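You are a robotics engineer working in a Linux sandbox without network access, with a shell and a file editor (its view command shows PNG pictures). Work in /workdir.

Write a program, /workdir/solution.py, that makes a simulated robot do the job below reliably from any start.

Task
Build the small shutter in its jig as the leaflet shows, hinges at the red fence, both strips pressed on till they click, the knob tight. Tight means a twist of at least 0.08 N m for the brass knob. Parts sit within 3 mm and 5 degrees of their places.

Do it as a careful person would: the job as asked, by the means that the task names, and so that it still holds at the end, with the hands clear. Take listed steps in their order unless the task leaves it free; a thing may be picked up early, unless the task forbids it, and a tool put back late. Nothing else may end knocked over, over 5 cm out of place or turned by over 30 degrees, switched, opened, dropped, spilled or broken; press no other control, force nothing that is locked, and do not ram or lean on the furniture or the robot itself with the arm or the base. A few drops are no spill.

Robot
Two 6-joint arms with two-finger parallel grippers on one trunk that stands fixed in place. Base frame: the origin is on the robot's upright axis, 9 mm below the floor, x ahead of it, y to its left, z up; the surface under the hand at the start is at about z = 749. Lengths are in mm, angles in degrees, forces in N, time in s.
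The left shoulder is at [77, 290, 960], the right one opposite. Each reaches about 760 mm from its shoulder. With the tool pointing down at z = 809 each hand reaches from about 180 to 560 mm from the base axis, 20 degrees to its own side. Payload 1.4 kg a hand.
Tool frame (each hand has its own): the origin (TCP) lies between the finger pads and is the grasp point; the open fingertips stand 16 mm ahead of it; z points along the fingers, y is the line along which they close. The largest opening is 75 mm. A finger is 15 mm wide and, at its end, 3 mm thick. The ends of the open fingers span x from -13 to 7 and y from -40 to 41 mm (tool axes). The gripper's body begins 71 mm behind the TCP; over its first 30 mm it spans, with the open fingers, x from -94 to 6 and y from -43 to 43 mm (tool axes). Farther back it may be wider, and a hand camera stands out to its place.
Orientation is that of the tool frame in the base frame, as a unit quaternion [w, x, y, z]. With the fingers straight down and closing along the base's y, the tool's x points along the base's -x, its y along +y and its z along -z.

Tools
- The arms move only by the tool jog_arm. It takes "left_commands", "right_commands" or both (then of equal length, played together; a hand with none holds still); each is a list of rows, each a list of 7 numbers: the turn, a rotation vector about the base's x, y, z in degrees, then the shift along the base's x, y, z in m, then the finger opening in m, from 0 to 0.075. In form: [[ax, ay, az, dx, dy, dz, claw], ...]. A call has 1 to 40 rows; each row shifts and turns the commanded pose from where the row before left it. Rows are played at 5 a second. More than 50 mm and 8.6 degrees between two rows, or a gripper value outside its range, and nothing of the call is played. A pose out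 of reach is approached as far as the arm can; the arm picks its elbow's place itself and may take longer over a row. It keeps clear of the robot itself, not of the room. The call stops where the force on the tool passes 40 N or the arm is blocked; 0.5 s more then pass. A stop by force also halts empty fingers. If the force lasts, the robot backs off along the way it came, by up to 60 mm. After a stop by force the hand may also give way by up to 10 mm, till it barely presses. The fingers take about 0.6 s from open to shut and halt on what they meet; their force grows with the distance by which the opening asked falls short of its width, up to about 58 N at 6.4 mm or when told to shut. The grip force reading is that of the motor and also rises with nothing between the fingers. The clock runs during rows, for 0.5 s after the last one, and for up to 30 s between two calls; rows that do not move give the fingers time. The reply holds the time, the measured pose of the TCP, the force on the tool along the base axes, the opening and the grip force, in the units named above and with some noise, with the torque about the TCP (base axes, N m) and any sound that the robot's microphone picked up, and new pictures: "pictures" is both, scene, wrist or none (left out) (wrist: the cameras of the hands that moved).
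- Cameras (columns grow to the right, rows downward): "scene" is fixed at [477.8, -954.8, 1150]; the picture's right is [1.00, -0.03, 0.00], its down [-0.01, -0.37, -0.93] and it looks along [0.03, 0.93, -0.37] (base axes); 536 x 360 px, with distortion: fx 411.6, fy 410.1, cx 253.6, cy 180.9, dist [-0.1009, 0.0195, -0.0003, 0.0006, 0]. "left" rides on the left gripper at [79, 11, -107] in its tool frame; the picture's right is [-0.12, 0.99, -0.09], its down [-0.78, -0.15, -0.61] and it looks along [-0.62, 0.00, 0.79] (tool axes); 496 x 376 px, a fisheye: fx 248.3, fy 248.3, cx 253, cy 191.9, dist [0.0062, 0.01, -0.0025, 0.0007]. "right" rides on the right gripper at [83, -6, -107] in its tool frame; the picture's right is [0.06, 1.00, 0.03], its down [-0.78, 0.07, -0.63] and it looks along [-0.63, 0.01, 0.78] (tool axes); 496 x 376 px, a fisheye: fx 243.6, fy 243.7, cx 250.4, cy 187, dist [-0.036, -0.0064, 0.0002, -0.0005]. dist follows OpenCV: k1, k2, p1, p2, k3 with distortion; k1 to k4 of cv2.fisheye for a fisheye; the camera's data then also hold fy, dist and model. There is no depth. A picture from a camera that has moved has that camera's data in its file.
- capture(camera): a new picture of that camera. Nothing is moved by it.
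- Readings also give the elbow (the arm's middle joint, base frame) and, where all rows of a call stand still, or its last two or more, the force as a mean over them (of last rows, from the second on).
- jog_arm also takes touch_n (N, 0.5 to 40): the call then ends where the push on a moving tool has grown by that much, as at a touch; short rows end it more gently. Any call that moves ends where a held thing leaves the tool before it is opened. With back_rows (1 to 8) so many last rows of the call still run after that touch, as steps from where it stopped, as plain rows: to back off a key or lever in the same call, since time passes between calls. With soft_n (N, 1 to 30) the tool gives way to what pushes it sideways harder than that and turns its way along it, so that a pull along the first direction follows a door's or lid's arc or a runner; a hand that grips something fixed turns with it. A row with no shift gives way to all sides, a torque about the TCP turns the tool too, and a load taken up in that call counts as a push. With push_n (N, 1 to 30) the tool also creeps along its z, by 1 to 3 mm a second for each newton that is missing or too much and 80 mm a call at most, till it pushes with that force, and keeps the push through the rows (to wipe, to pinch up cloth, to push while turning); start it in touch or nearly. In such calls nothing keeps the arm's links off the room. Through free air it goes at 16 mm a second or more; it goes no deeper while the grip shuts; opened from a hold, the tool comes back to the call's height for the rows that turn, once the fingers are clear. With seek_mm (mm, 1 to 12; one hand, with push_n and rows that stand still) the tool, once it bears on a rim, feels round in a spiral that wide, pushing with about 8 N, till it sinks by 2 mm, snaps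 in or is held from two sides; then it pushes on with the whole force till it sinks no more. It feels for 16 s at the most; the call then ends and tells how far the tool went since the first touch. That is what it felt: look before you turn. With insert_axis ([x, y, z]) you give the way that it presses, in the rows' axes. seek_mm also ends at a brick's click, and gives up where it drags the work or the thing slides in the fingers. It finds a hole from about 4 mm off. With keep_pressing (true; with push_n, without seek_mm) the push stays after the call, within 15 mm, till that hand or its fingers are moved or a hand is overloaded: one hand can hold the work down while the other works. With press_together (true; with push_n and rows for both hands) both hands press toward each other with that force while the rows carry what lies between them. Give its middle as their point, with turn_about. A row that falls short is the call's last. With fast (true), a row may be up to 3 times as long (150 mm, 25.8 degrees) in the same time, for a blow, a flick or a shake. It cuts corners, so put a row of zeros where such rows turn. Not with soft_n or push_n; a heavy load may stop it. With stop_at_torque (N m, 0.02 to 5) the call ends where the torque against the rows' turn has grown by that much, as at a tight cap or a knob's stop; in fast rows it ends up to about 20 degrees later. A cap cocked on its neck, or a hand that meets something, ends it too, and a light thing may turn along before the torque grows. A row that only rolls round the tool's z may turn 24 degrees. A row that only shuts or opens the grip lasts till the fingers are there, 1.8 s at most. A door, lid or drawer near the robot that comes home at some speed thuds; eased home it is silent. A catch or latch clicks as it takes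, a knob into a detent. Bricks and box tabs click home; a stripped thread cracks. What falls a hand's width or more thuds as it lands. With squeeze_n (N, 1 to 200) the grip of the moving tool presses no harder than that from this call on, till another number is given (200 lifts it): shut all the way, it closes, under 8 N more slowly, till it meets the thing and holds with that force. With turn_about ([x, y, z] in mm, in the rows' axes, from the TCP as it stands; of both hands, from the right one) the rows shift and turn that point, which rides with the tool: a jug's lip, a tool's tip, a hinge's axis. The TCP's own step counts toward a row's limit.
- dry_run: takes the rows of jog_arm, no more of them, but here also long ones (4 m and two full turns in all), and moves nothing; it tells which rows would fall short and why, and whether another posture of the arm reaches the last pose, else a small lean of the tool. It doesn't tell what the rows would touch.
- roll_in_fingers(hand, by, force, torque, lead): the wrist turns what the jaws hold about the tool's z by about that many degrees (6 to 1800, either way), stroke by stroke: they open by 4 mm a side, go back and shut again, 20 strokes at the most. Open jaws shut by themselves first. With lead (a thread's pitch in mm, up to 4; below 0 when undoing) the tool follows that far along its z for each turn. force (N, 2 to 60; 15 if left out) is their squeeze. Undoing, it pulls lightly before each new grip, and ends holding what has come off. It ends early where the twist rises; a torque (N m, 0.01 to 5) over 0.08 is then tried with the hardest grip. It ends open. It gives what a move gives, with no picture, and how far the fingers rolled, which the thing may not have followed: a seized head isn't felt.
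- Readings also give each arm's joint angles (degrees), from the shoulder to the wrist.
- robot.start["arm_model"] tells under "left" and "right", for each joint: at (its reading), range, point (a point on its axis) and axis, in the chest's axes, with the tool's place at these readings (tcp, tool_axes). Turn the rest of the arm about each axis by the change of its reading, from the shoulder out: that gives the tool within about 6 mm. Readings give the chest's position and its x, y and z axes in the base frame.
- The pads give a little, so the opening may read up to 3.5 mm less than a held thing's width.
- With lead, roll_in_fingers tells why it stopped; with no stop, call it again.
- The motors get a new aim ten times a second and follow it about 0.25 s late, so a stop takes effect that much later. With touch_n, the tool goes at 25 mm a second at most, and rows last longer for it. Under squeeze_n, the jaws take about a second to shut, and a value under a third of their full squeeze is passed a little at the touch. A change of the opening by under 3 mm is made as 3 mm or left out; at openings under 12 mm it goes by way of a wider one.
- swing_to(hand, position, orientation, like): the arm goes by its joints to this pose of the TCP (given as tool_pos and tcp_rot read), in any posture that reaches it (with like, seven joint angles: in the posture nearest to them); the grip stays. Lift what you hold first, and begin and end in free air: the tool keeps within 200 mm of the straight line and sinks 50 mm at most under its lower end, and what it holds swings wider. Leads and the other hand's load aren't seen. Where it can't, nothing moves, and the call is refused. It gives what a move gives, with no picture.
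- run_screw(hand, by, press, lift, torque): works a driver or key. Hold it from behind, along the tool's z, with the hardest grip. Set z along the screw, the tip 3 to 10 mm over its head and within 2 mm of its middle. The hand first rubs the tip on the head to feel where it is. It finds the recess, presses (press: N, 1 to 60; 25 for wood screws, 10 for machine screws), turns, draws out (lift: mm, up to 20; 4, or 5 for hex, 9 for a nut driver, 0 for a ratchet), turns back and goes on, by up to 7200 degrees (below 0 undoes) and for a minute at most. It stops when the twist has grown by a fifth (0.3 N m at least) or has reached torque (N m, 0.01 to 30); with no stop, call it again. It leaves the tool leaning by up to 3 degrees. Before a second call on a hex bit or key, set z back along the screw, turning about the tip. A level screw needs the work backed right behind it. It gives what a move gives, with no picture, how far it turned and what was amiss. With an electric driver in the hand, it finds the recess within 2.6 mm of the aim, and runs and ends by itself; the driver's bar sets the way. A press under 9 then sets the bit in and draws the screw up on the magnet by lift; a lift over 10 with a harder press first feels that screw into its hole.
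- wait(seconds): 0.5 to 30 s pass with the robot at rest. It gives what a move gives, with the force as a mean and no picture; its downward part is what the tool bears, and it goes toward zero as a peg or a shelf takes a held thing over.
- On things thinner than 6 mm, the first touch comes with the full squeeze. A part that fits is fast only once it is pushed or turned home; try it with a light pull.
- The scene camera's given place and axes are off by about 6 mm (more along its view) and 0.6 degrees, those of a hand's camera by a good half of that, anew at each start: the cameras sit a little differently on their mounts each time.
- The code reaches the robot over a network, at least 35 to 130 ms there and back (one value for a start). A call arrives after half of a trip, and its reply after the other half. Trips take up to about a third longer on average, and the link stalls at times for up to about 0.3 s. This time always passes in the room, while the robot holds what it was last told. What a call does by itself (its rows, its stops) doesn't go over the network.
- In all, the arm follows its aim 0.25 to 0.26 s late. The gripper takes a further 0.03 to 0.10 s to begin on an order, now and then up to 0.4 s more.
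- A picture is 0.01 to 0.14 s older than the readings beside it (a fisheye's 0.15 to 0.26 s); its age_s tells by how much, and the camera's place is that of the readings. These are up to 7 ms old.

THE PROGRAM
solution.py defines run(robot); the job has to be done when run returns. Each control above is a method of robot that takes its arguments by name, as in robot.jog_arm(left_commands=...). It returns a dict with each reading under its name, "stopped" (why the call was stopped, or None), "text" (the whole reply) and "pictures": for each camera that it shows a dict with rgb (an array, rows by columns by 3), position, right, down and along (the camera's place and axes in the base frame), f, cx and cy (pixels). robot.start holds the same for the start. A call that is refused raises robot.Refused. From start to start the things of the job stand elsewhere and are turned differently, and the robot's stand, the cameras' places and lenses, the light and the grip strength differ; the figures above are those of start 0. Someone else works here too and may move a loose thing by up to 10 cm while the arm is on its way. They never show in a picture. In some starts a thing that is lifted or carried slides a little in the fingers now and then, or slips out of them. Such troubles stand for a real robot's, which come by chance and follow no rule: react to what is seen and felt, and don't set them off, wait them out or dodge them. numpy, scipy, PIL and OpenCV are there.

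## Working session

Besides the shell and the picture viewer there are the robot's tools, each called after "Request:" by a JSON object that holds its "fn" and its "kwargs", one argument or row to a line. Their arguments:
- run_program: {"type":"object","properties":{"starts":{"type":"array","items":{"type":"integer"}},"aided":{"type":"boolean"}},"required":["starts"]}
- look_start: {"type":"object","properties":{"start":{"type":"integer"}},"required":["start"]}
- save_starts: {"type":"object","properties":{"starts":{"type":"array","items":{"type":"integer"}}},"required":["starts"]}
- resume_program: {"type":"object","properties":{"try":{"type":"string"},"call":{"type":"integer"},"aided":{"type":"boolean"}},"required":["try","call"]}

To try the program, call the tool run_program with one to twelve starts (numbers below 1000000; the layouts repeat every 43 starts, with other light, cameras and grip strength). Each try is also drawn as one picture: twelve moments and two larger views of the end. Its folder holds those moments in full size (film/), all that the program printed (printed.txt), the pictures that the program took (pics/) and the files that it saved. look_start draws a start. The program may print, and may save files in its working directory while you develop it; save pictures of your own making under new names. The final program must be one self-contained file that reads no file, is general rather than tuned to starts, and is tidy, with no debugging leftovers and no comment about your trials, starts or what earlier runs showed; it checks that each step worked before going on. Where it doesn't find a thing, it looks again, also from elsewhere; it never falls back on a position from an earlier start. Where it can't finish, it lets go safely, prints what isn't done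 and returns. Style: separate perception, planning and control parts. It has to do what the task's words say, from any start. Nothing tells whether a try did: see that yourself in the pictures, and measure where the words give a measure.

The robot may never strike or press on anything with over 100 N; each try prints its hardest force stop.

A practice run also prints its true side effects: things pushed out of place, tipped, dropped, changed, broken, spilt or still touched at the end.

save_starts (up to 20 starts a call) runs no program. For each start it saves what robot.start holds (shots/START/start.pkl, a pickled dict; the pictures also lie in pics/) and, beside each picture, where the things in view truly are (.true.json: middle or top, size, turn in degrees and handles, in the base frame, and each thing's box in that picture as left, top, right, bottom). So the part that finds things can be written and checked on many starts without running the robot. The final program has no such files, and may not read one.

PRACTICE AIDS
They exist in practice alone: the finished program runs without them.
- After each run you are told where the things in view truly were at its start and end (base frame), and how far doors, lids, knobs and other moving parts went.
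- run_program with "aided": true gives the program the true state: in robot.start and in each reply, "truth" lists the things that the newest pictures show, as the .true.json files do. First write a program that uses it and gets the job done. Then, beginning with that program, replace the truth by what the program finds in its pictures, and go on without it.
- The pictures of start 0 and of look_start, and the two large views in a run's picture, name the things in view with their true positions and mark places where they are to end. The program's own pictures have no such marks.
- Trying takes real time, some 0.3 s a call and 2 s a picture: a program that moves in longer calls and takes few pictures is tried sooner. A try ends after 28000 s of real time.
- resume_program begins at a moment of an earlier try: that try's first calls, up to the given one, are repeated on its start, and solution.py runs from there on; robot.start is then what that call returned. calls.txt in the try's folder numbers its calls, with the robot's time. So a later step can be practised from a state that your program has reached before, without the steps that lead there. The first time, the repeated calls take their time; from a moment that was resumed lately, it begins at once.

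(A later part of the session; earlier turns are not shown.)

```bash
cd /workdir && wc src/* && cat src/a_geometry.py
```

```text
   378   2111  16643 src/a_geometry.py
   482   2874  25509 src/b_perception.py
   274   1739  15508 src/c_finder.py
   159    933   8343 src/d_planning.py
   389   2573  21714 src/e_transfer.py
   157   1052   8623 src/f_control.py
   121    512   5629 src/g_survey.py
   309   1587  15464 src/h_handling.py
   105    462   4611 src/i_job.py
  2374  13843 122044 total
"""Builds the small shutter in its jig: stiles, cross rails, slats, strips, knob.

Parts of this file: geometry, perception, planning, control, and the job itself.
Lengths are in mm and angles in degrees. A pose is a 4 x 4 matrix, a twist is a shift and a rotation vector.
"""
import itertools
from types import SimpleNamespace

import cv2
import numpy as np
from scipy.spatial import ConvexHull
from scipy.spatial.transform import Rotation

HANDS = ('left', 'right')
OTHER = {'left': 'right', 'right': 'left'}
OPEN = 75.0

# ======================================================================================================================
# Geometry: poses, the arms' kinematics and the shapes of things
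# ======================================================================================================================


def shift(x=0.0, y=0.0, z=0.0):
    x, y, z = np.broadcast_arrays(x, y, z)
    pose = np.zeros(x.shape + (4, 4)) + np.eye(4)
    pose[..., 0, 3], pose[..., 1, 3], pose[..., 2, 3] = x, y, z
    return pose


def turn(axis, angle):
    angle = np.radians(angle)
    i, j = {'x': (1, 2), 'y': (2, 0), 'z': (0, 1)}[axis]
    pose = np.zeros(np.shape(angle) + (4, 4)) + np.eye(4)
    pose[..., i, i] = pose[..., j, j] = np.cos(angle)
    pose[..., j, i] = np.sin(angle)
    pose[..., i, j] = -pose[..., j, i]
    return pose


def inv(pose):
    return np.linalg.inv(pose)


def norm(vectors):
    return np.linalg.norm(vectors, axis=-1)


def unit(vectors):
    return vectors / (norm(vectors)[..., None] + 1e-12)


def apply(pose, points):
    return np.asarray(points) @ pose[:3, :3].T + pose[:3, 3]


def from_twist(twist):
    pose = shift(*twist[:3])
    pose[:3, :3] = Rotation.from_rotvec(twist[3:], degrees=True).as_matrix()
    return pose


def to_twist(pose):
    return np.r_[pose[:3, 3], Rotation.from_matrix(pose[:3, :3]).as_rotvec(degrees=True)]


def adjoint(pose):
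    """Carries a twist from a frame into that frame's parent."""
    matrix = np.zeros((6, 6))
    matrix[:3, :3] = matrix[3:, 3:] = pose[:3, :3]
    matrix[:3, 3:] = np.radians(np.cross(pose[:3, 3], pose[:3, :3].T).T)
    return matrix


SHOULDER = {'left': np.array([60.0, 300.0, 959.8]), 'right': np.array([60.0, -300.0, 959.8])}
SHOULDER_OUT, UPPER_ARM, FOREARM, ELBOW_OUT, WRIST = 20.0, 264.0, 245.0, 60.0, 73.7
TOOL = np.array([44.0, 0.0, 166.4])
JOINT_AXES = 'zyyyxz'
LINKS = [shift(SHOULDER_OUT), shift(z=UPPER_ARM), shift(-ELBOW_OUT, 0, FOREARM), shift(z=WRIST), shift(), shift(*TOOL)]
JOINT_LOW = np.array([-100.0, -40.0, 22.0, -85.0, -85.0, -115.0])
JOINT_HIGH = np.array([100.0, 110.0, 139.0, 85.0, 85.0, 115.0])


def joint_frames(hand, joints):
    """The frames of the six joints and, last, of the tool."""
    frames = [shift(*SHOULDER[hand])]
    for k, axis in enumerate(JOINT_AXES):
        frames.append(frames[-1] @ turn(axis, joints[..., k]) @ LINKS[k])
    return frames


def forward(hand, joints):
    return joint_frames(hand, np.asarray(joints, float))[-1]


def backward(hand, tool):
    """Joint angles for one or many tool poses; NaN where the arm is too short."""
    wrist = tool[..., :3, 3] - tool[..., :3, :3] @ TOOL - SHOULDER[hand]
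    swing = np.arctan2(wrist[..., 1], wrist[..., 0])
    axes = turn('z', -np.degrees(swing)) @ tool
    pitch = np.arctan2(axes[..., 0, 2], axes[..., 2, 2]) % (2 * np.pi)
    out = norm(wrist[..., :2]) - SHOULDER_OUT - WRIST * np.sin(pitch)
    up = wrist[..., 2] - WRIST * np.cos(pitch)
    lower = np.hypot(FOREARM, ELBOW_OUT)
    cosine = (out ** 2 + up ** 2 - UPPER_ARM ** 2 - lower ** 2) / (2 * UPPER_ARM * lower)
    bend = np.arccos(np.where(np.abs(cosine) <= 1, cosine, np.nan))
    lift = np.arctan2(out, up) - np.arctan2(lower * np.sin(bend), UPPER_ARM + lower * cosine)
    elbow = bend + np.arctan2(ELBOW_OUT, FOREARM)
    side = np.arcsin(np.clip(-axes[..., 1, 2], -1, 1))
    roll = np.arctan2(axes[..., 1, 0], axes[..., 1, 1])
    return np.degrees(np.stack([swing, lift, elbow, pitch - lift - elbow, side, roll], -1))


def joint_room(joints):
    """Degrees left to the nearest joint limit; below zero for a posture that the arm can't take."""
    return np.nan_to_num(np.minimum(joints - JOINT_LOW, JOINT_HIGH - joints).min(-1), nan=-99.0)


def body_room(tool):
    """How far tool poses are from where the robot stops the hand or its camera before its own stand."""
    rooms = []
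    for point, corner in (([-TOOL[0], 0, 0, 1], [245, 300, 890]), ([85, 0, -110, 1], [195, 450, 872])):
        rooms.append((np.abs((tool @ point)[..., :3]) - corner).max(-1))
    return np.minimum(*rooms)


def joint_twists(frames):
    """The twist in the base frame that one degree of each joint makes."""
    return np.array([adjoint(frame)[:, 3 + 'xyz'.index(axis)] for frame, axis in zip(frames, JOINT_AXES)]).T


def weight_torques(frames):
    """Roughly the torque in N m that the arm's own weight puts on each joint."""
    at = np.array([frame[:3, 3] for frame in frames])
    centres = np.vstack([(at[1:4] + at[2:5]) / 2, apply(frames[6], [[-44, 0, -136], [-30, 0, -90]])])
    weights = 9.81e-3 * np.array([1.2, 1.0, 0.45, 0.4, 0.8])
    torques = np.zeros(6)
    for k in range(1, 6):
        lever = weights[k - 1:] @ (centres[k - 1:] - at[k])
        torques[k] = frames[k][:2, 'xyz'.index(JOINT_AXES[k])] @ [-lever[1], lever[0]]
    return torques


WOOD, GREEN, RED, BRASS, STEEL, PAPER, DARK = range(7)
LIGHTNESS = np.array([0.0, 0.15, -0.3, 0.0, 0.0, 0.3, -1.5])
COOLNESS = np.array([-0.4, 0.12, -1.0, -0.6, 0.0, -0.03, 0.0])


class Shape:
    """A union of convex pieces, with sample points along the edges that a camera can see."""

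    def __init__(self, half=(0, 0, 0)):
        self.half = np.array(half, float)
        self.corners, self.faces, self.material, self.creased, self.samples = [], [], [], [], []

    def hull(self, corners, material, creased=True):
        corners = np.array(list(corners), float)
        self.corners.append(corners)
        self.faces.append(np.unique(ConvexHull(corners).equations.round(5), axis=0))
        self.material.append(material)
        self.creased.append(creased)

    def box(self, xs, ys, zs, material, creased=True):
        self.hull(itertools.product(xs, ys, zs), material, creased)

    def line(self, start, end, radius=0.0, material=-1):
        """Sample rows: point, tangent, radius of a rounded edge, material to one side (for holes), length."""
        start, end = np.array(start, float), np.array(end, float)
        length = norm(end - start)
        count = max(1, int(length / np.clip(length / 8, 3, 7)))
        points = start + np.outer((np.arange(count) + 0.5) / count, end - start)
        return np.c_[points, np.tile([*unit(end - start), radius, material, length], (count, 1))]

    def rounded(self, start, end, radius):
        self.samples += [self.line(start, end, radius), self.line(end, start, radius)]

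    def rod(self, start, end, radius, material, outlined=True):
        across = np.linalg.svd([np.subtract(end, start)])[2][1:]
        ring = radius * turn('z', np.arange(8) * 45.0)[:, :2, 0] @ across
        self.hull(np.vstack([ring + start, ring + end]), material, creased=False)
        if outlined:
            self.rounded(start, end, radius)

    def hole(self, x, radius):
        for ring, z in itertools.product(turn('z', np.arange(10) * 36.0), (0, 2 * self.half[2])):
            tangent = ring[:3, 1] if z else -ring[:3, 1]
            self.samples.append([[*(ring[:3, 0] * radius + [x, 0, z]), *-tangent, 0, DARK, 2 * radius]])

    def finish(self):
        """Finds the creases and puts the origin in the middle of the main body."""
        most = max(len(faces) for faces in self.faces)
        self.planes = np.array([np.resize(faces, (most, 4)) for faces in self.faces], np.float32)
        for corners, faces in itertools.compress(zip(self.corners, self.faces), self.creased):
            for one, two in itertools.combinations(faces, 2):
                ends = corners[np.abs(np.c_[corners, np.ones(len(corners))] @ np.c_[one, two]).max(1) < 0.01]
                if len(ends) == 2:
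                    rows = self.line(*ends)
                    for a, b in ((one[:3], two[:3]), (two[:3], one[:3])):
                        beyond = 0.3 * unit(b - (a @ b) * a) - 0.03 * a
                        rows = rows[self.distance(rows[:, :3] + beyond) > 0]
                    self.samples.append(rows)
        middle = np.array([0, 0, self.half[2]])
        self.samples = np.vstack(self.samples)
        self.samples[:, :3] -= middle
        self.corners = [corners - middle for corners in self.corners]
        self.planes[..., 3] += self.planes[..., :3] @ middle
        self.material = np.array(self.material)
        self.points = np.vstack(self.corners + [self.samples[:, :3]])
        self.low, self.high = self.points.min(0), self.points.max(0)
        return self

    def distance(self, points):
        """Signed distance of points from the shape, a little short near corners."""
        return (self.planes[..., :3] @ points.T.astype(np.float32) + self.planes[..., 3:]).max(1).min(0)

    def cast(self, origin, rays):
        """Which of the rays hit the shape, how far along, on which piece and on a face with which normal."""
        rays = np.where(rays == 0, 1e-9, rays)
        ends = (np.array([self.low, self.high]) - origin)[:, None] / rays
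        index = np.flatnonzero(np.maximum(ends.min(0).max(1), 0) < ends.max(0).min(1))
        rate = self.planes[..., :3] @ rays[index].T.astype(np.float32) + np.float32(1e-12)
        along = -(self.planes @ np.r_[origin, 1]).astype(np.float32)[..., None] / rate
        entries = np.where(rate < 0, along, -np.inf)
        entry = entries.max(1)
        entry[(entry < 0) | (entry > np.where(rate > 0, along, np.inf).min(1))] = np.inf
        hit = np.flatnonzero(np.isfinite(entry.min(0)))
        piece = entry.argmin(0)[hit]
        return index[hit], entry[piece, hit], piece, self.planes[piece, entries[piece, :, hit].argmax(1), :3]


# The kit at its nominal size. Long parts lie along their x. The jig's y points to the red fence.
JIG_FLOOR, JIG_RIM = 10.0, 19.8
STILE_Y, STILE_TOP, LAP_TOP, DOWEL_X, DOWEL_TOP, STUD_TOP = 81.4, 29.8, 14.2, 138.65, 35.7, 45.5
SLOT_MOUTHS = -90.85 + 28.11 * np.arange(8)
SLOT_LEAN, SLAT_LEAN, KNOB_THREAD = 28.0, 33.0, 4.0
RACK_PITCH, RACK_FLOOR, REST_TOP = 30.2, 5.7, 13.0


def stile_shape(hinged):
    shape = Shape((155, 15.5, STILE_TOP / 2))
    inner = -1 if hinged else 1
    slotted = (6.7 * inner, 15.5 * inner)
    shape.box((-122.1, 122.1), (-15.5 * inner, slotted[0]), (0, STILE_TOP), GREEN)
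    shape.box((-122.1, 122.1), slotted, (0, 3.5), GREEN)
    slope = np.tan(np.radians(SLOT_LEAN))
    walls = [[(-122.1, 3.5), (-122.1, STILE_TOP)]]
    for mouth, side in itertools.product(SLOT_MOUTHS, (-1, 1)):
        walls.append([(mouth + side * width - slope * depth, STILE_TOP - depth)
                      for width, depth in ((5.3, 0), (3.25, 5.5), (3.25, STILE_TOP - 3.5))])
    walls.append([(122.1, 3.5), (122.1, STILE_TOP)])
    for left, right in zip(walls[::2], walls[1::2]):
        shape.hull([(x, y, z) for x, z in left + right for y in slotted], GREEN)
    for end in (-1, 1):
        shape.box((122.1 * end, 155 * end), (-15.5, 15.5), (0, LAP_TOP), GREEN)
        shape.rod((DOWEL_X * end, 0, LAP_TOP), (DOWEL_X * end, 0, DOWEL_TOP - 1), 3.8, WOOD)
        if hinged:
            shape.rod((62 * end, 18.5, 27), (103 * end, 18.5, 27), 3.0, BRASS, outlined=False)
            shape.box((62 * end, 103 * end), (15, 17), (12, 30.3), BRASS, creased=False)
    if not hinged:
        shape.rod((0, 0, STILE_TOP), (0, 0, STUD_TOP), 2.5, STEEL, outlined=False)
    return shape.finish()


def bar_shape(half, holes):
    shape = Shape(half)
    shape.box((-half[0], half[0]), (-half[1], half[1]), (0, 2 * half[2]), GREEN)
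    for x, radius in holes:
        shape.hole(x, radius)
    return shape.finish()


def slat_shape():
    shape = Shape((73.6, 2.5, 14))
    arc = [(2.5 * np.cos(a), 11.5 + 2.5 * np.sin(a)) for a in np.radians([0, 40, 75, 105, 140, 180])]
    section = [(y, 14 + z) for y, z in arc] + [(-y, 14 - z) for y, z in arc]
    shape.hull([(x, y, z) for x in (-73.6, 73.6) for y, z in section], GREEN, creased=False)
    for z in (2.5, 25.5):
        shape.rounded((-73.6, 0, z), (73.6, 0, z), 2.5)
    for x, (one, two) in itertools.product((-73.6, 73.6), zip(section, np.roll(section, 1, 0))):
        shape.samples.append(shape.line((x, *one), (x, *two)))
    return shape.finish()


def knob_shape():
    shape = Shape((13.5, 13.5, 13))
    ring = turn('z', np.arange(12) * 30.0)[:, :3, 0]
    shape.hull(np.vstack([ring * r + [0, 0, z] for r, z in ((9, 16.6), (12.6, 18.5), (13.6, 21), (12.6, 23.5), (9, 25.4), (3, 26))]), BRASS, creased=False)
    shape.rod((0, 0, 0), (0, 0, 17), 9.0, BRASS)
    for spoke in turn('z', np.arange(24) * 15.0):
        shape.rounded(*apply(spoke, [[9, -0.5, 21], [9, 0.5, 21]]), 4.5)
    return shape.finish()


def jig_shape():
    shape = Shape((167.2, 109, 0))
    shape.box((-167.2, 167.2), (-109, 109), (0, JIG_FLOOR), WOOD)
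    fence = [(0, JIG_FLOOR), (0, JIG_RIM - 3), (2.9, JIG_RIM), (11.6, JIG_RIM), (11.6, JIG_FLOOR)]
    for side in (-1, 1):
        shape.hull([(x, side * (97.4 + d), z) for x in (-167.2, 167.2) for d, z in fence], RED if side > 0 else WOOD)
        shape.hull([(side * (155.6 + d), y, z) for y in (-97.4, 97.4) for d, z in fence], WOOD)
        shape.hull([(side * x, end * (65.5 - d), z) for x in (125.8, 151.3) for end in (-1, 1) for d, z in fence[:3]],
                   WOOD)
    return shape.finish()


def stand_shape(half, floor, bars, top):
    """A plate with two bars across the parts that it carries."""
    shape = Shape((*half, 0))
    shape.box((-half[0], half[0]), (-half[1], half[1]), (0, floor), WOOD)
    for side in (-1, 1):
        shape.box(np.multiply(bars, side), (-half[1], half[1]), (floor, top), WOOD)
    return shape.finish()


def leaflet_shape(half_width):
    """The leaning card and its prop; the origin is the middle of its foot."""
    shape = Shape((half_width, 0, 0))
    profile = np.array([(0, 0), (0.58, 1.28), (0.93, 0)]) * half_width
    shape.hull([(x, y, z) for x in (-half_width, half_width) for y, z in profile], PAPER)
    return shape.finish()


FINGER_OUTLINE = np.array([(6.4, 23.1, -50.5), (6.1, 14.85, -29.8), (5.9, 7.6, -11.9), (5.8, 2.75, 15.7),
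                           (4.6, 0.6, 16.4), (-5.55, 0.4, 16.1), (-18.2, 0.37, 1.85), (-45, 2.1, -28.15)])
FINGERTIP = 16.0


def finger_shape(side):
    """One finger in tool axes, with its pad at y = 0."""
    shape = Shape()
    levels = [(FINGERTIP, -5.7, 3), (-12, -31, 7.6), (-29, -50, 15), (-40, -95, 20), (-52, -95, 24), (-71, -95, 26)]
    for pair in zip(levels, levels[1:]):
        shape.hull([(x, y * side, z) for z, back, thick in pair for x in (back, 6) for y in (0, thick)], DARK)
    return shape.finish()


def palm_shape():
    """The gripper's body and its camera, in the tool frame."""
    shape = Shape()
    shape.box((-95, 9), (-45, 45), (-90, -56), DARK)
    shape.box((-76, -12), (-32, 32), (-200, -90), DARK)
    shape.box((-12, 80), (-12, 12), (-124, -108), DARK)
    shape.hull([(x, y, z) for x, z in ((70, -115), (93, -97), (111, -119), (88, -137)) for y in (-26, 26)], DARK)
    return shape.finish()


def link_shape(xs, ys, zs):
    shape = Shape()
    shape.box(xs, ys, zs, DARK)
    return shape.finish()


SHAPES = {
    'hinged stile': stile_shape(True),
    'studded stile': stile_shape(False),
    'cross rail': bar_shape((96.9, 15.75, 7.55), [(-STILE_Y, 4.1), (STILE_Y, 4.1)]),
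    'two-hole strip': bar_shape((155, 15.5, 3.5), [(-DOWEL_X, 4.1), (DOWEL_X, 4.1)]),
    'three-hole strip': bar_shape((155, 15.5, 3.5), [(-DOWEL_X, 4.1), (DOWEL_X, 4.1), (0, 3.2)]),
    'slat': slat_shape(),
    'knob': knob_shape(),
    'jig': jig_shape(),
    'rack': stand_shape((48.5, 118), RACK_FLOOR, (35, 48.5), 16.5),
    'rest': stand_shape((114, 57), 4, (105, 114), REST_TOP),
    'leaflet': leaflet_shape(230),
}
FINGERS = {side: finger_shape(side) for side in (-1, 1)}
PALM = palm_shape()
WRIST_MOTORS = link_shape((-92, 35), (-36, 36), (-105, 35))
FOREARM_TUBE = link_shape((-32, 32), (-35, 35), (-FOREARM - 30, 30))
CHEST = link_shape((-100, 135), (-410, 410), (870, 925))


def hand_bodies(tool, gap):
    return [(FINGERS[side], tool @ shift(y=side * gap / 2)) for side in (-1, 1)] + [(PALM, tool)]


def arm_bodies(frames, gap):
    """The shapes and poses of a hand and of the links behind it."""
    return hand_bodies(frames[6], gap) + [(WRIST_MOTORS, frames[4]), (FOREARM_TUBE, frames[3])]
```

```bash
cd /workdir && cat src/b_perception.py
```

```text
# ======================================================================================================================
# Perception: pictures, one filter for the places of things and the errors of the arms, and finding things
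# ======================================================================================================================


def read_joints(hand, reply):
    """The joint angles of a reply in this file's convention, sharpened by the tool position read with them."""
    joints = np.array(reply[hand + '_joint angles'], float)[[0, 1, 3, 4, 5, 6]] - [0, 0, 0, 0, 90, 0]
    if hand == 'left':
        joints[[0, 4, 5]] *= -1
    frames = joint_frames(hand, joints)
    at = frames[6][:3, 3]
    rates = (adjoint(shift(*-at)) @ joint_twists(frames))[:3]
    return joints + rates.T @ np.linalg.solve(rates @ rates.T + 8 * np.eye(3), reply[hand + '_tool_pos'] - at)


def resample(image, pixels, order=cv2.INTER_LINEAR):
    """The image at a two-dimensional array of pixel positions."""
    return cv2.remap(image, pixels.astype(np.float32), None, order)


class Lens:
    def __init__(self, picture):
        self.focal = np.array([picture['f'], picture.get('fy', picture['f'])])
        self.centre = np.array([picture['cx'], picture['cy']])
        self.bend = np.r_[picture['dist'][::-1], 1]
        self.size = picture['rgb'].shape[:2]

    def project(self, points):
        radius = np.hypot(points[..., 0], points[..., 1]) + 1e-9
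        angle = np.minimum(np.arctan2(radius, points[..., 2]), 1.6)
        return points[..., :2] * (angle * np.polyval(self.bend, angle ** 2) / radius)[..., None] * self.focal + self.centre

    def clear_field(self, bodies):
        """The pixels inside the lens's circle that none of the bodies (posed in the camera frame) covers."""
        covered = np.ones(self.size, np.uint8)
        cv2.circle(covered, np.int32(self.centre), self.size[1] // 2 - 5, 0, -1)
        for shape, pose in bodies:
            for corners in shape.corners:
                ends = apply(pose, corners)
                points = np.linspace(ends[:, None], ends[None], 7).reshape(-1, 3)
                points = points[unit(points)[:, 2] > 0.25]
                if len(points) > 2 and norm(ends).min() > 35:
                    cv2.fillConvexPoly(covered, cv2.convexHull(np.int32(self.project(points).round())), 1)
        covered[[0, -1]] = 1
        return 1 - cv2.dilate(covered, np.ones((7, 7), np.uint8))


class View:
    """A picture of a hand camera, with the posture of both arms when it was taken."""

    def __init__(self, hand, picture, joints, gaps):
        self.hand, self.joints, self.gaps, self.picture = hand, joints, gaps, picture
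        red, green, blue = cv2.split(cv2.GaussianBlur(picture['rgb'].astype(np.float32), (0, 0), 0.7) + 12)
        light = 0.3 * red + 0.59 * green + 0.11 * blue
        self.tones = cv2.merge([np.log(light), np.log(green * blue) / 2 - np.log(red), light, (green + blue) / 2 - red])
        self.blueness = np.log(blue / green)
        self.clear = None

    def slopes(self, blur):
        """Steps of lightness and coolness, indexed by tone, row, column and direction."""
        soft = cv2.GaussianBlur(self.tones[..., :2], (0, 0), blur)
        steps = np.stack([cv2.Sobel(soft, -1, 1, 0), cv2.Sobel(soft, -1, 0, 1)], -1) * (2.5 * blur / 8)
        return np.ascontiguousarray(steps.transpose(2, 0, 1, 3))

    def steps_across(self, edges, pixels, reach=6.0):
        """For each edge sample, where the picture steps along its normal in the expected sense, and how strongly."""
        offsets = np.arange(-reach - 1, reach + 1.01, 0.5)
        line = pixels[:, None] + offsets[:, None] * edges.normal[:, None]
        along = edges.normal[:, None, ::-1] * [1.1, -1.1]
        profile = sum(resample(self.tones, line + k * along, cv2.INTER_CUBIC) for k in (-1, 0, 1)) / 3
        change = profile[:, 2:] - profile[:, :-2]
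        size = np.hypot(change[..., 2], change[..., 3])
        before, here, after = size[:, :-2], size[:, 1:-1], size[:, 2:]
        expected = change[np.arange(len(pixels)), 1:-1, edges.tone] * edges.sense[:, None]
        strength = np.minimum(here / (profile[:, 2:-2, 2].clip(0) + 30), 0.15)
        strength *= (here > before) & (here >= after) & ((expected > 0.025) | (edges.sense[:, None] == 0)) & (strength > 0.02)
        fraction = (after - before) / np.maximum(2 * here - before - after, 1e-6)
        return offsets[2:-2] + 0.25 * fraction.clip(-1, 1), strength


class Node:
    """A frame whose pose in its parent is estimated by the scene's filter."""

    def __init__(self, scene, parent, local, spread):
        self.scene, self.parent, self.local = scene, parent, local
        self.block = scene.enrol(self, spread)

    @property
    def pose(self):
        return self.parent.pose @ self.local if self.parent else self.local

    def own_twists(self):
        return adjoint(self.pose)

    def twists(self):
        """How this frame moves in the base frame with each number of the filter's state."""
        matrix = self.parent.twists() if self.parent else np.zeros((6, len(self.scene.doubt)))
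        matrix[:, self.block] = self.own_twists()
        return matrix

    def nudge(self, change):
        self.local = self.local @ from_twist(change)


class Thing(Node):
    def __init__(self, scene, kind):
        super().__init__(scene, scene.table, np.eye(4), np.zeros(6))
        self.kind, self.shape, self.found = kind, SHAPES[kind], False

    @property
    def half(self):
        return self.shape.half * self.scene.scale

    @property
    def held(self):
        return isinstance(self.parent, Tool)

    def body(self, pose=None):
        return self.shape, (self.pose if pose is None else pose) @ np.diag([self.scene.scale] * 3 + [1])


class Tool(Node):
    """Where a hand truly is: each joint has a fixed offset, sags under weight and has some play."""
    PLAY = np.array([0.12, 0.06, 0.06, 0.09, 0.08, 0.08])

    def __init__(self, scene, hand):
        self.hand, self.joints, self.gap, self.cache = hand, np.zeros(6), OPEN, (None, None, None)
        shoulder = Node(scene, None, shift(*SHOULDER[hand]) @ turn('y', -1), [1.2, 1.2, 1.5, 0.2, 0.35, 0.1])
        super().__init__(scene, shoulder, np.r_[np.zeros(6), 0, 0.06, 0.045, 0.3, 0.55, 1.1, np.zeros(6)],
                         [0.45, 0.3, 0.3, 2.4, 1.9, 2.2, 0, 0.02, 0.02, 0.12, 0.15, 0.4, *self.PLAY])

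    def errors(self, joints):
        return self.local[:6] + self.local[6:12] * weight_torques(joint_frames(self.hand, joints)) + self.local[12:]

    def frames_at(self, joints):
        mount = self.parent.pose @ shift(*-SHOULDER[self.hand])
        return [mount @ frame for frame in joint_frames(self.hand, joints + self.errors(joints))]

    def roughly_for(self, poses):
        return backward(self.hand, shift(*SHOULDER[self.hand]) @ inv(self.parent.pose) @ poses) - self.local[:6]

    def joints_for(self, pose):
        """The readings at which the tool truly has this pose."""
        true = self.roughly_for(pose) + self.local[:6]
        return true - self.errors(true - self.errors(true))

    @property
    def frames(self):
        if self.cache[0] is not self.joints or self.cache[1] is not self.local:
            self.cache = self.joints, self.local, self.frames_at(self.joints)
        return self.cache[2]

    @property
    def pose(self):
        return self.frames[6]

    def bodies(self):
        return arm_bodies(self.frames, self.gap)

    def own_twists(self):
        twists = joint_twists(self.frames)
        return np.c_[twists, twists * weight_torques(self.frames), twists]

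    def nudge(self, change):
        self.local = self.local + change

    def follow(self, joints, gap):
        """Takes new readings; what was known about the play fades as the joints move."""
        keep = np.exp(-np.abs(joints - self.joints) / 15 - norm(joints - self.joints) / 100)
        play = np.arange(self.block.stop - 6, self.block.stop)
        self.joints, self.gap, self.local = joints, gap, self.local * np.r_[np.ones(12), keep]
        doubt = self.scene.doubt
        doubt[play] *= keep[:, None]
        doubt[:, play] *= keep
        doubt[play, play] += (1 - keep ** 2) * self.PLAY ** 2


class Match:
    """How many samples of a thing's long and of its short edges were in view, and how many of them were seen."""

    def __init__(self, counts=(0, 0, 0, 0)):
        self.counts = np.array(counts, float)
        self.long, self.long_seen, self.short, self.short_seen = counts
        self.total, self.seen = self.long + self.short, self.long_seen + self.short_seen
        self.share = self.seen / max(self.total, 1)
        self.score = self.seen - 0.45 * self.total

    def __add__(self, other):
        return Match(self.counts + other.counts)


class Scene:
    """All that is believed about the bench and the arms, with one covariance; its first number is the kit's size."""

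    def __init__(self, start):
        self.scale, self.doubt, self.nodes = 1.0, np.array([[0.025 ** 2]]), []
        self.random = np.random.default_rng(0)
        self.table = Node(self, None, shift(z=740.0), [0, 0, 9, 0, 0, 0])
        self.tools, self.cameras, self.lenses, self.grey = {}, {}, {}, dict.fromkeys(HANDS, 0.0)
        for hand in HANDS:
            picture = start['pictures'][hand]
            tool = self.tools[hand] = Tool(self, hand)
            tool.joints = read_joints(hand, start)
            given = shift(*picture['position'])
            given[:3, :3] = Rotation.from_matrix(np.c_[picture['right'], picture['down'], picture['along']]).as_matrix()
            self.cameras[hand] = Node(self, tool, inv(forward(hand, tool.joints)) @ given, [2.5, 2.5, 3.5, .2, .2, .2])
            self.lenses[hand] = Lens(picture)
        first_joints = [tool.block.start for tool in self.tools.values()]
        self.doubt[np.ix_(first_joints, first_joints)] += SHARED_SWING_ERROR ** 2
        self.things = [Thing(self, kind) for kind in list(SHAPES) + ['cross rail'] + ['slat'] * 7]
        self.jig, self.bench = self.all('jig')[0], None

    def all(self, *kinds):
        return [thing for thing in self.things if thing.kind.endswith(kinds)]

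    def known(self):
        return [thing for thing in self.things if thing.found]

    def mark_bench(self):
        """Notes the outline of all that is known, in the jig's frame: within it there surely is bench."""
        points = np.vstack([apply(inv(self.jig.pose) @ thing.body()[1], thing.shape.points) for thing in self.known()])
        self.bench = points[ConvexHull(points[:, :2]).vertices]

    # ---- the filter

    def enrol(self, node, spread):
        block = slice(len(self.doubt), len(self.doubt) + len(spread))
        self.doubt = np.pad(self.doubt, (0, len(spread)))
        self.doubt[block, block] = np.diag(np.square(spread))
        self.nodes.append(node)
        return block

    def nudge(self, change):
        self.scale += change[0]
        for node in self.nodes:
            if change[node.block].any():
                node.nudge(change[node.block])

    def save(self):
        return self.scale, self.doubt.copy(), [dict(vars(node)) for node in self.nodes]

    def restore(self, saved):
        self.scale, self.doubt = saved[0], saved[1].copy()
        for node, fields in zip(self.nodes, saved[2]):
            vars(node).update(fields)

    def put(self, thing, parent, local, spread):
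        """Believes a thing to be at this pose in its parent; the spread is given along the thing's own axes."""
        thing.parent, thing.local, thing.found = parent, local, True
        grows = local[:3, 3] * ([0, 0, 1] if parent is self.table else isinstance(parent, Thing))
        relation = np.zeros((6, len(self.doubt)))
        relation[:3, 0] = grows @ local[:3, :3] / self.scale
        self.relate(thing, relation)
        self.loosen(thing, spread)

    def relate(self, thing, relation):
        self.doubt[thing.block] = relation @ self.doubt
        self.doubt[:, thing.block] = self.doubt @ relation.T

    def loosen(self, thing, spread, frame=None):
        """Allows that a thing has moved by about this much, along its own axes or those of the given frame."""
        motion = np.diag(spread) if frame is None else adjoint(inv(thing.pose) @ frame) * spread
        self.doubt[thing.block, thing.block] += motion @ motion.T

    def attach(self, thing, parent):
        """Lets a thing ride with another parent from where it is."""
        self.relate(thing, adjoint(inv(thing.pose)) @ (thing.twists() - parent.twists()))
        thing.parent, thing.local = parent, inv(parent.pose) @ thing.pose

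    def relabel(self, thing, symmetry):
        """Describes a thing by another of its frames that look alike."""
        self.relate(thing, adjoint(inv(symmetry)) @ np.eye(len(self.doubt))[thing.block])
        thing.local = thing.local @ symmetry

    def spread(self, thing, other):
        """The standard deviation of a thing's pose against another frame, along the thing's axes."""
        relation = adjoint(inv(thing.pose)) @ (thing.twists() - other.twists())
        return np.sqrt(np.abs(np.diag(relation @ self.doubt @ relation.T)))

    def constrain(self, thing, parent, local, spread):
        """Takes in that a thing must be about at this pose in the given frame."""
        relation = adjoint(inv(thing.pose)) @ (thing.twists() - parent.twists())
        gain = self.doubt @ relation.T @ inv(relation @ self.doubt @ relation.T + np.diag(np.square(spread)))
        self.nudge(gain @ to_twist(inv(thing.pose) @ parent.pose @ local))
        self.doubt -= gain @ relation @ self.doubt

    # ---- what a picture should show

    def enter(self, view):
        """Sets the arms as they were for this view and gives the pose of its camera."""
        for hand in HANDS:
            self.tools[hand].follow(view.joints[hand], view.gaps[hand])
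        camera = self.cameras[view.hand].pose
        if view.clear is None:
            bodies = self.tools[view.hand].bodies()[:3] + self.tools[OTHER[view.hand]].bodies() + [(CHEST, shift())]
            view.clear = self.lenses[view.hand].clear_field([(shape, inv(camera) @ pose) for shape, pose in bodies])
        return camera

    def cast(self, origin, rays):
        """What each ray meets first: how far along, which material and the normal there."""
        depth = (self.table.pose[2, 3] - origin[2]) / np.minimum(rays[:, 2], -1e-6)
        material, normal = np.full(len(rays), WOOD), np.tile([0.0, 0, 1], (len(rays), 1))
        for thing in self.known():
            shape, pose = thing.body()
            back = inv(pose)
            index, along, piece, facing = shape.cast(apply(back, origin), rays @ back[:3, :3].T)
            nearer = along < depth[index]
            index = index[nearer]
            depth[index], material[index] = along[nearer], shape.material[piece[nearer]]
            normal[index] = unit(facing[nearer] @ pose[:3, :3].T)
        return depth, material, normal

    def edges_at(self, hand, points, tangents):
        """Pixels and pixel normals of edge points in the camera frame, and how the pixels move with a twist there."""
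        lens = self.lenses[hand]
        pixels = lens.project(points)
        slide = np.stack([lens.project(points + step) - pixels for step in 0.01 * np.eye(3)], -1) * 100
        direction = np.einsum('nij,nj->ni', slide, tangents)
        spin = np.radians(np.cross(points[:, None], slide))
        return pixels, unit(direction)[:, ::-1] * [-1, 1], np.concatenate([slide, spin], -1)

    def outline(self, view, things, short=True):
        """The samples of the things' edges that should show in a view, and the step in tone to expect at each."""
        camera = self.enter(view)
        eye, rows = camera[:3, 3], []
        for number, thing in enumerate(things):
            pose, samples = inv(camera) @ thing.pose, thing.shape.samples
            rows.append(np.c_[apply(pose, samples[:, :3] * self.scale), samples[:, 3:6] @ pose[:3, :3].T,
                              samples[:, 6:], samples[:, :3] @ pose[:3, :3].T, np.full(len(samples), number)])
        rows = np.vstack(rows)
        across = np.cross(rows[:, 3:6], unit(rows[:, :3]))
        rows[:, :3] += self.scale * rows[:, 6:7] * unit(across)
        in_view = resample(view.clear, self.lenses[view.hand].project(rows[:, None, :3]), cv2.INTER_NEAREST)[:, 0]
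        rows = rows[(in_view > 0) & (norm(across) > 0.3) & (norm(rows[:, :3]) < 620) & (short | (rows[:, 8] > 40))]
        rays = rows[:, :3] @ camera[:3, :3].T
        rows = rows[(1 - self.cast(eye, rays)[0]) * norm(rays) < 0.8 + rows[:, 6]]

        points, count = rows[:, :3], len(rows)
        pixels, normal, motion = self.edges_at(view.hand, points, rows[:, 3:6])
        aside = unit(np.cross(rows[:, 3:6], points))
        aside *= 2.2 / np.einsum('ni,nij,nj->n', normal, motion[..., :3], aside)[:, None]
        rays = np.vstack([points - aside, points + aside]) @ camera[:3, :3].T
        depth, material, facing = self.cast(eye, rays)
        away = (depth[:, None] * rays).reshape(2, count, 3) - points @ camera[:3, :3].T
        material, facing = material.reshape(2, count), facing.reshape(2, count, 3)
        adjoins = (np.abs((away * facing).sum(-1)) < 0.2 + rows[:, 6] + (rows[:, 8] < 2.5)) & (norm(away) < 25)
        is_hole = rows[:, 7] >= 0
        material[1, is_hole & (material[1] == GREEN)] = DARK
        light = LIGHTNESS[material] + 0.7 * facing[..., 2].clip(0) - 0.25 * ~adjoins
        lighter, cooler = light[1] - light[0], COOLNESS[material[1]] - COOLNESS[material[0]]
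        tone = (np.abs(cooler) > 0.3).astype(int)
        step = np.where(tone, cooler, lighter)
        in_front = ~adjoins & (depth.reshape(2, count) < 1) & (facing[..., 2] < 0.99)
        shiny = (material == BRASS).sum(0) == 1
        use = adjoins.any(0) & ((np.abs(step) > 0.17) | shiny) & ~in_front.any(0) & (material != BRASS).any(0)
        tone[shiny], step[shiny] = 0, 0
        use &= ~((rows[:, 6] > 0) & adjoins.all(0) & (material[0] == material[1]))

        owner = rows[:, 12].astype(int)
        moves = np.zeros((count, 2, 6 * len(things) + 2))
        for number in range(len(things)):
            moves[owner == number, :, 6 * number:6 * number + 6] = motion[owner == number]
        moves[..., -2] = np.einsum('nij,nj->ni', motion[..., :3], rows[:, 9:12])
        moves[..., -1] = normal * -np.sign(lighter)[:, None]
        return SimpleNamespace(pixels=pixels[use], normal=normal[use], moves=moves[use], tone=tone[use],
                               sense=np.sign(step[use]), owner=owner[use], short=rows[use, 8] < 40,
                               trust=np.where((adjoins & (facing[..., 2] > 0.9) & (material != WOOD)).any(0), 1, 0.4)[use])

    # ---- fitting it to the picture

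    def align_roughly(self, view, edges, prior):
        """Searches the uncertain directions at random, on blurred pictures, for the best overlay of the edges."""
        values, vectors = np.linalg.eigh(prior)
        root = vectors * np.sqrt(values.clip(0))
        some = self.random.permutation(len(edges.pixels))[:350]
        moves = edges.moves[some] @ root
        normal = edges.normal[some]
        if np.percentile(norm(np.einsum('ni,nik->nk', normal, moves)), 97) < 1.5:
            return np.zeros(len(prior))
        modes = np.linalg.svd(moves.reshape(-1, len(prior)), full_matrices=False)[2][:6]
        moves, sense = moves @ modes.T, edges.sense[some, None]
        mean, scatter, limit = np.zeros(len(modes)), 1.5 * np.eye(len(modes)), np.array(view.clear.shape[::-1]) - 1
        for blur, count in ((3.5, 900), (2.5, 400), (1.7, 300), (1.2, 200), (1.0, 200)):
            tries = np.vstack([mean, 0 * mean, self.random.multivariate_normal(mean, scatter, count)])
            u, v = np.clip(edges.pixels[some, :, None] + moves @ tries.T + 0.5, 0, limit[:, None]).astype(int).swapaxes(0, 1)
            steps = np.einsum('nti,ni->nt', view.slopes(blur)[edges.tone[some, None], v, u], normal)
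            steps = np.where(sense, steps * sense, np.abs(steps))
            fit = np.where(view.clear[v, u], np.tanh(steps.clip(0) / 0.25), 0.3) * (1 + edges.tone[some, None])
            best = tries[np.argsort(0.004 * norm(tries) ** 2 - fit.mean(0))[:count // 25]]
            mean, scatter = best[:3].mean(0), 1.2 * np.cov(best.T) + 0.1 * scatter
        return root @ modes.T @ best[0]

    @staticmethod
    def align_finely(view, edges, prior, drawn_at, guess):
        """Robust least squares on the edges. Gives their information, its vector and which samples were seen."""
        rates = np.einsum('ni,nik->nk', edges.normal, edges.moves)
        offsets, strength = view.steps_across(edges, edges.pixels + edges.moves @ (guess - drawn_at))
        offsets += (rates @ guess)[:, None]
        every = np.arange(len(rates))
        for width in (2.5, 2.0, 1.5, 1.2, 1.0, 0.8, 0.8):
            miss = offsets - (rates @ guess)[:, None]
            choice = (strength * np.exp(-0.5 * (miss / (width + 0.5)) ** 2)).argmax(1)
            miss = np.where(strength[every, choice] > 0, miss[every, choice], 99)
            weight = edges.trust * (strength[every, choice] / 0.1).clip(0, 1) / (1 + (miss / width) ** 2) ** 2
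            seen = np.exp(-(miss / 1.2) ** 4)
            if width < 1:
                weight *= (np.bincount(edges.owner, seen) > 0.35 * np.bincount(edges.owner) + 2)[edges.owner]
            weighted = rates.T * weight / (0.7 * width) ** 2
            information, vector = weighted @ rates, weighted @ offsets[every, choice]
            guess = prior @ np.linalg.solve(np.eye(len(prior)) + information @ prior, vector)
        return information, vector, seen

    def absorb(self, view, draw, relation, noise):
        """One filter update from the edges that draw() predicts; relation ties their motion to the state."""
        prior = relation @ self.doubt @ relation.T + noise
        change = np.zeros(len(self.doubt))
        for attempt in range(3):
            edges = draw()
            if len(edges.pixels) < 6:
                self.nudge(-change)
                return edges, np.zeros(len(edges.pixels))
            drawn_at = relation @ change
            guess = drawn_at if attempt else self.align_roughly(view, edges, prior)
            information, vector, seen = self.align_finely(view, edges, prior, drawn_at, guess)
            gain = self.doubt @ relation.T @ inv(np.eye(len(prior)) + information @ prior)
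            self.nudge(gain @ vector - change)
            change = gain @ vector
            if np.abs(edges.moves @ (relation @ change - drawn_at)).max() < 2.5:
                break
        self.doubt -= gain @ information @ relation @ self.doubt
        self.doubt = (self.doubt + self.doubt.T) / 2
        return edges, seen

    def track(self, view, things, short=True):
        """Corrects the belief by the outlines of these things in a view, and tells how well each matched."""
        camera = self.enter(view)
        size = 6 * len(things) + 2
        relation, noise = np.zeros((size, len(self.doubt))), np.zeros((size, size))
        relation[-2, 0], noise[-1, -1] = 1, 0.25 ** 2
        camera_twists = self.cameras[view.hand].twists()
        for number, thing in enumerate(things):
            block = slice(6 * number, 6 * number + 6)
            relation[block] = adjoint(inv(camera)) @ (thing.twists() - camera_twists)
            seen_as = inv(camera) @ thing.pose
            blur = (0.1 + norm(seen_as[:3, 3]) / 1500) * MODEL_ROUGHNESS.get(thing.kind, 1)
            motion = adjoint(seen_as) * blur * np.r_[1, 1, 1, 40 / thing.half[[1, 0, 0]].clip(12)]
            noise[block, block] = motion @ motion.T
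        edges, seen = self.absorb(view, lambda: self.outline(view, things, short), relation, noise)
        matches = {}
        for number, thing in enumerate(things):
            long, short = (edges.owner == number) & ~edges.short, (edges.owner == number) & edges.short
            matches[thing] = Match((long.sum(), seen[long].sum(), short.sum(), seen[short].sum()))
        return matches

    def calibrate_mount(self, view):
        """Finds where the camera sits on the hand from the outline of the open fingers."""
        self.enter(view)
        camera, half_gap = self.cameras[view.hand], view.gaps[view.hand] / 2
        rows = np.vstack([Shape().line(a, b) for a, b in zip(FINGER_OUTLINE, FINGER_OUTLINE[1:])])
        points, tangents = rows[:, :3] + [0, half_gap, 0], rows[:, 3:6]
        points, tangents = np.r_[points, points * [1, -1, 1]], np.r_[tangents, tangents * [-1, 1, -1]]
        ones = np.ones(len(points), int)

        def draw():
            back = inv(camera.local)
            pixels, normal, moves = self.edges_at(view.hand, apply(back, points), tangents @ back[:3, :3].T)
            return SimpleNamespace(pixels=pixels, normal=normal, moves=moves, tone=0 * ones, sense=ones,
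                                   owner=0 * ones, trust=2 * ones)

        view.clear = np.ones_like(view.clear)
        self.absorb(view, draw, -np.eye(len(self.doubt))[camera.block], np.diag([0.02, 0.02, 0.1, 0, 0, 0]))
        view.clear = None
        on_fingers = [(6, y, z) for y in range(-30, 31, 10) for z in (-74, -78, -82)]
        self.grey[view.hand] = self.lenses[view.hand].project(apply(inv(camera.local), on_fingers))


SHARED_SWING_ERROR = 1.4
MODEL_ROUGHNESS = {'jig': 2, 'knob': 3, 'rack': 6}
FITTINGS = ('jig', 'rack', 'rest', 'leaflet')
```

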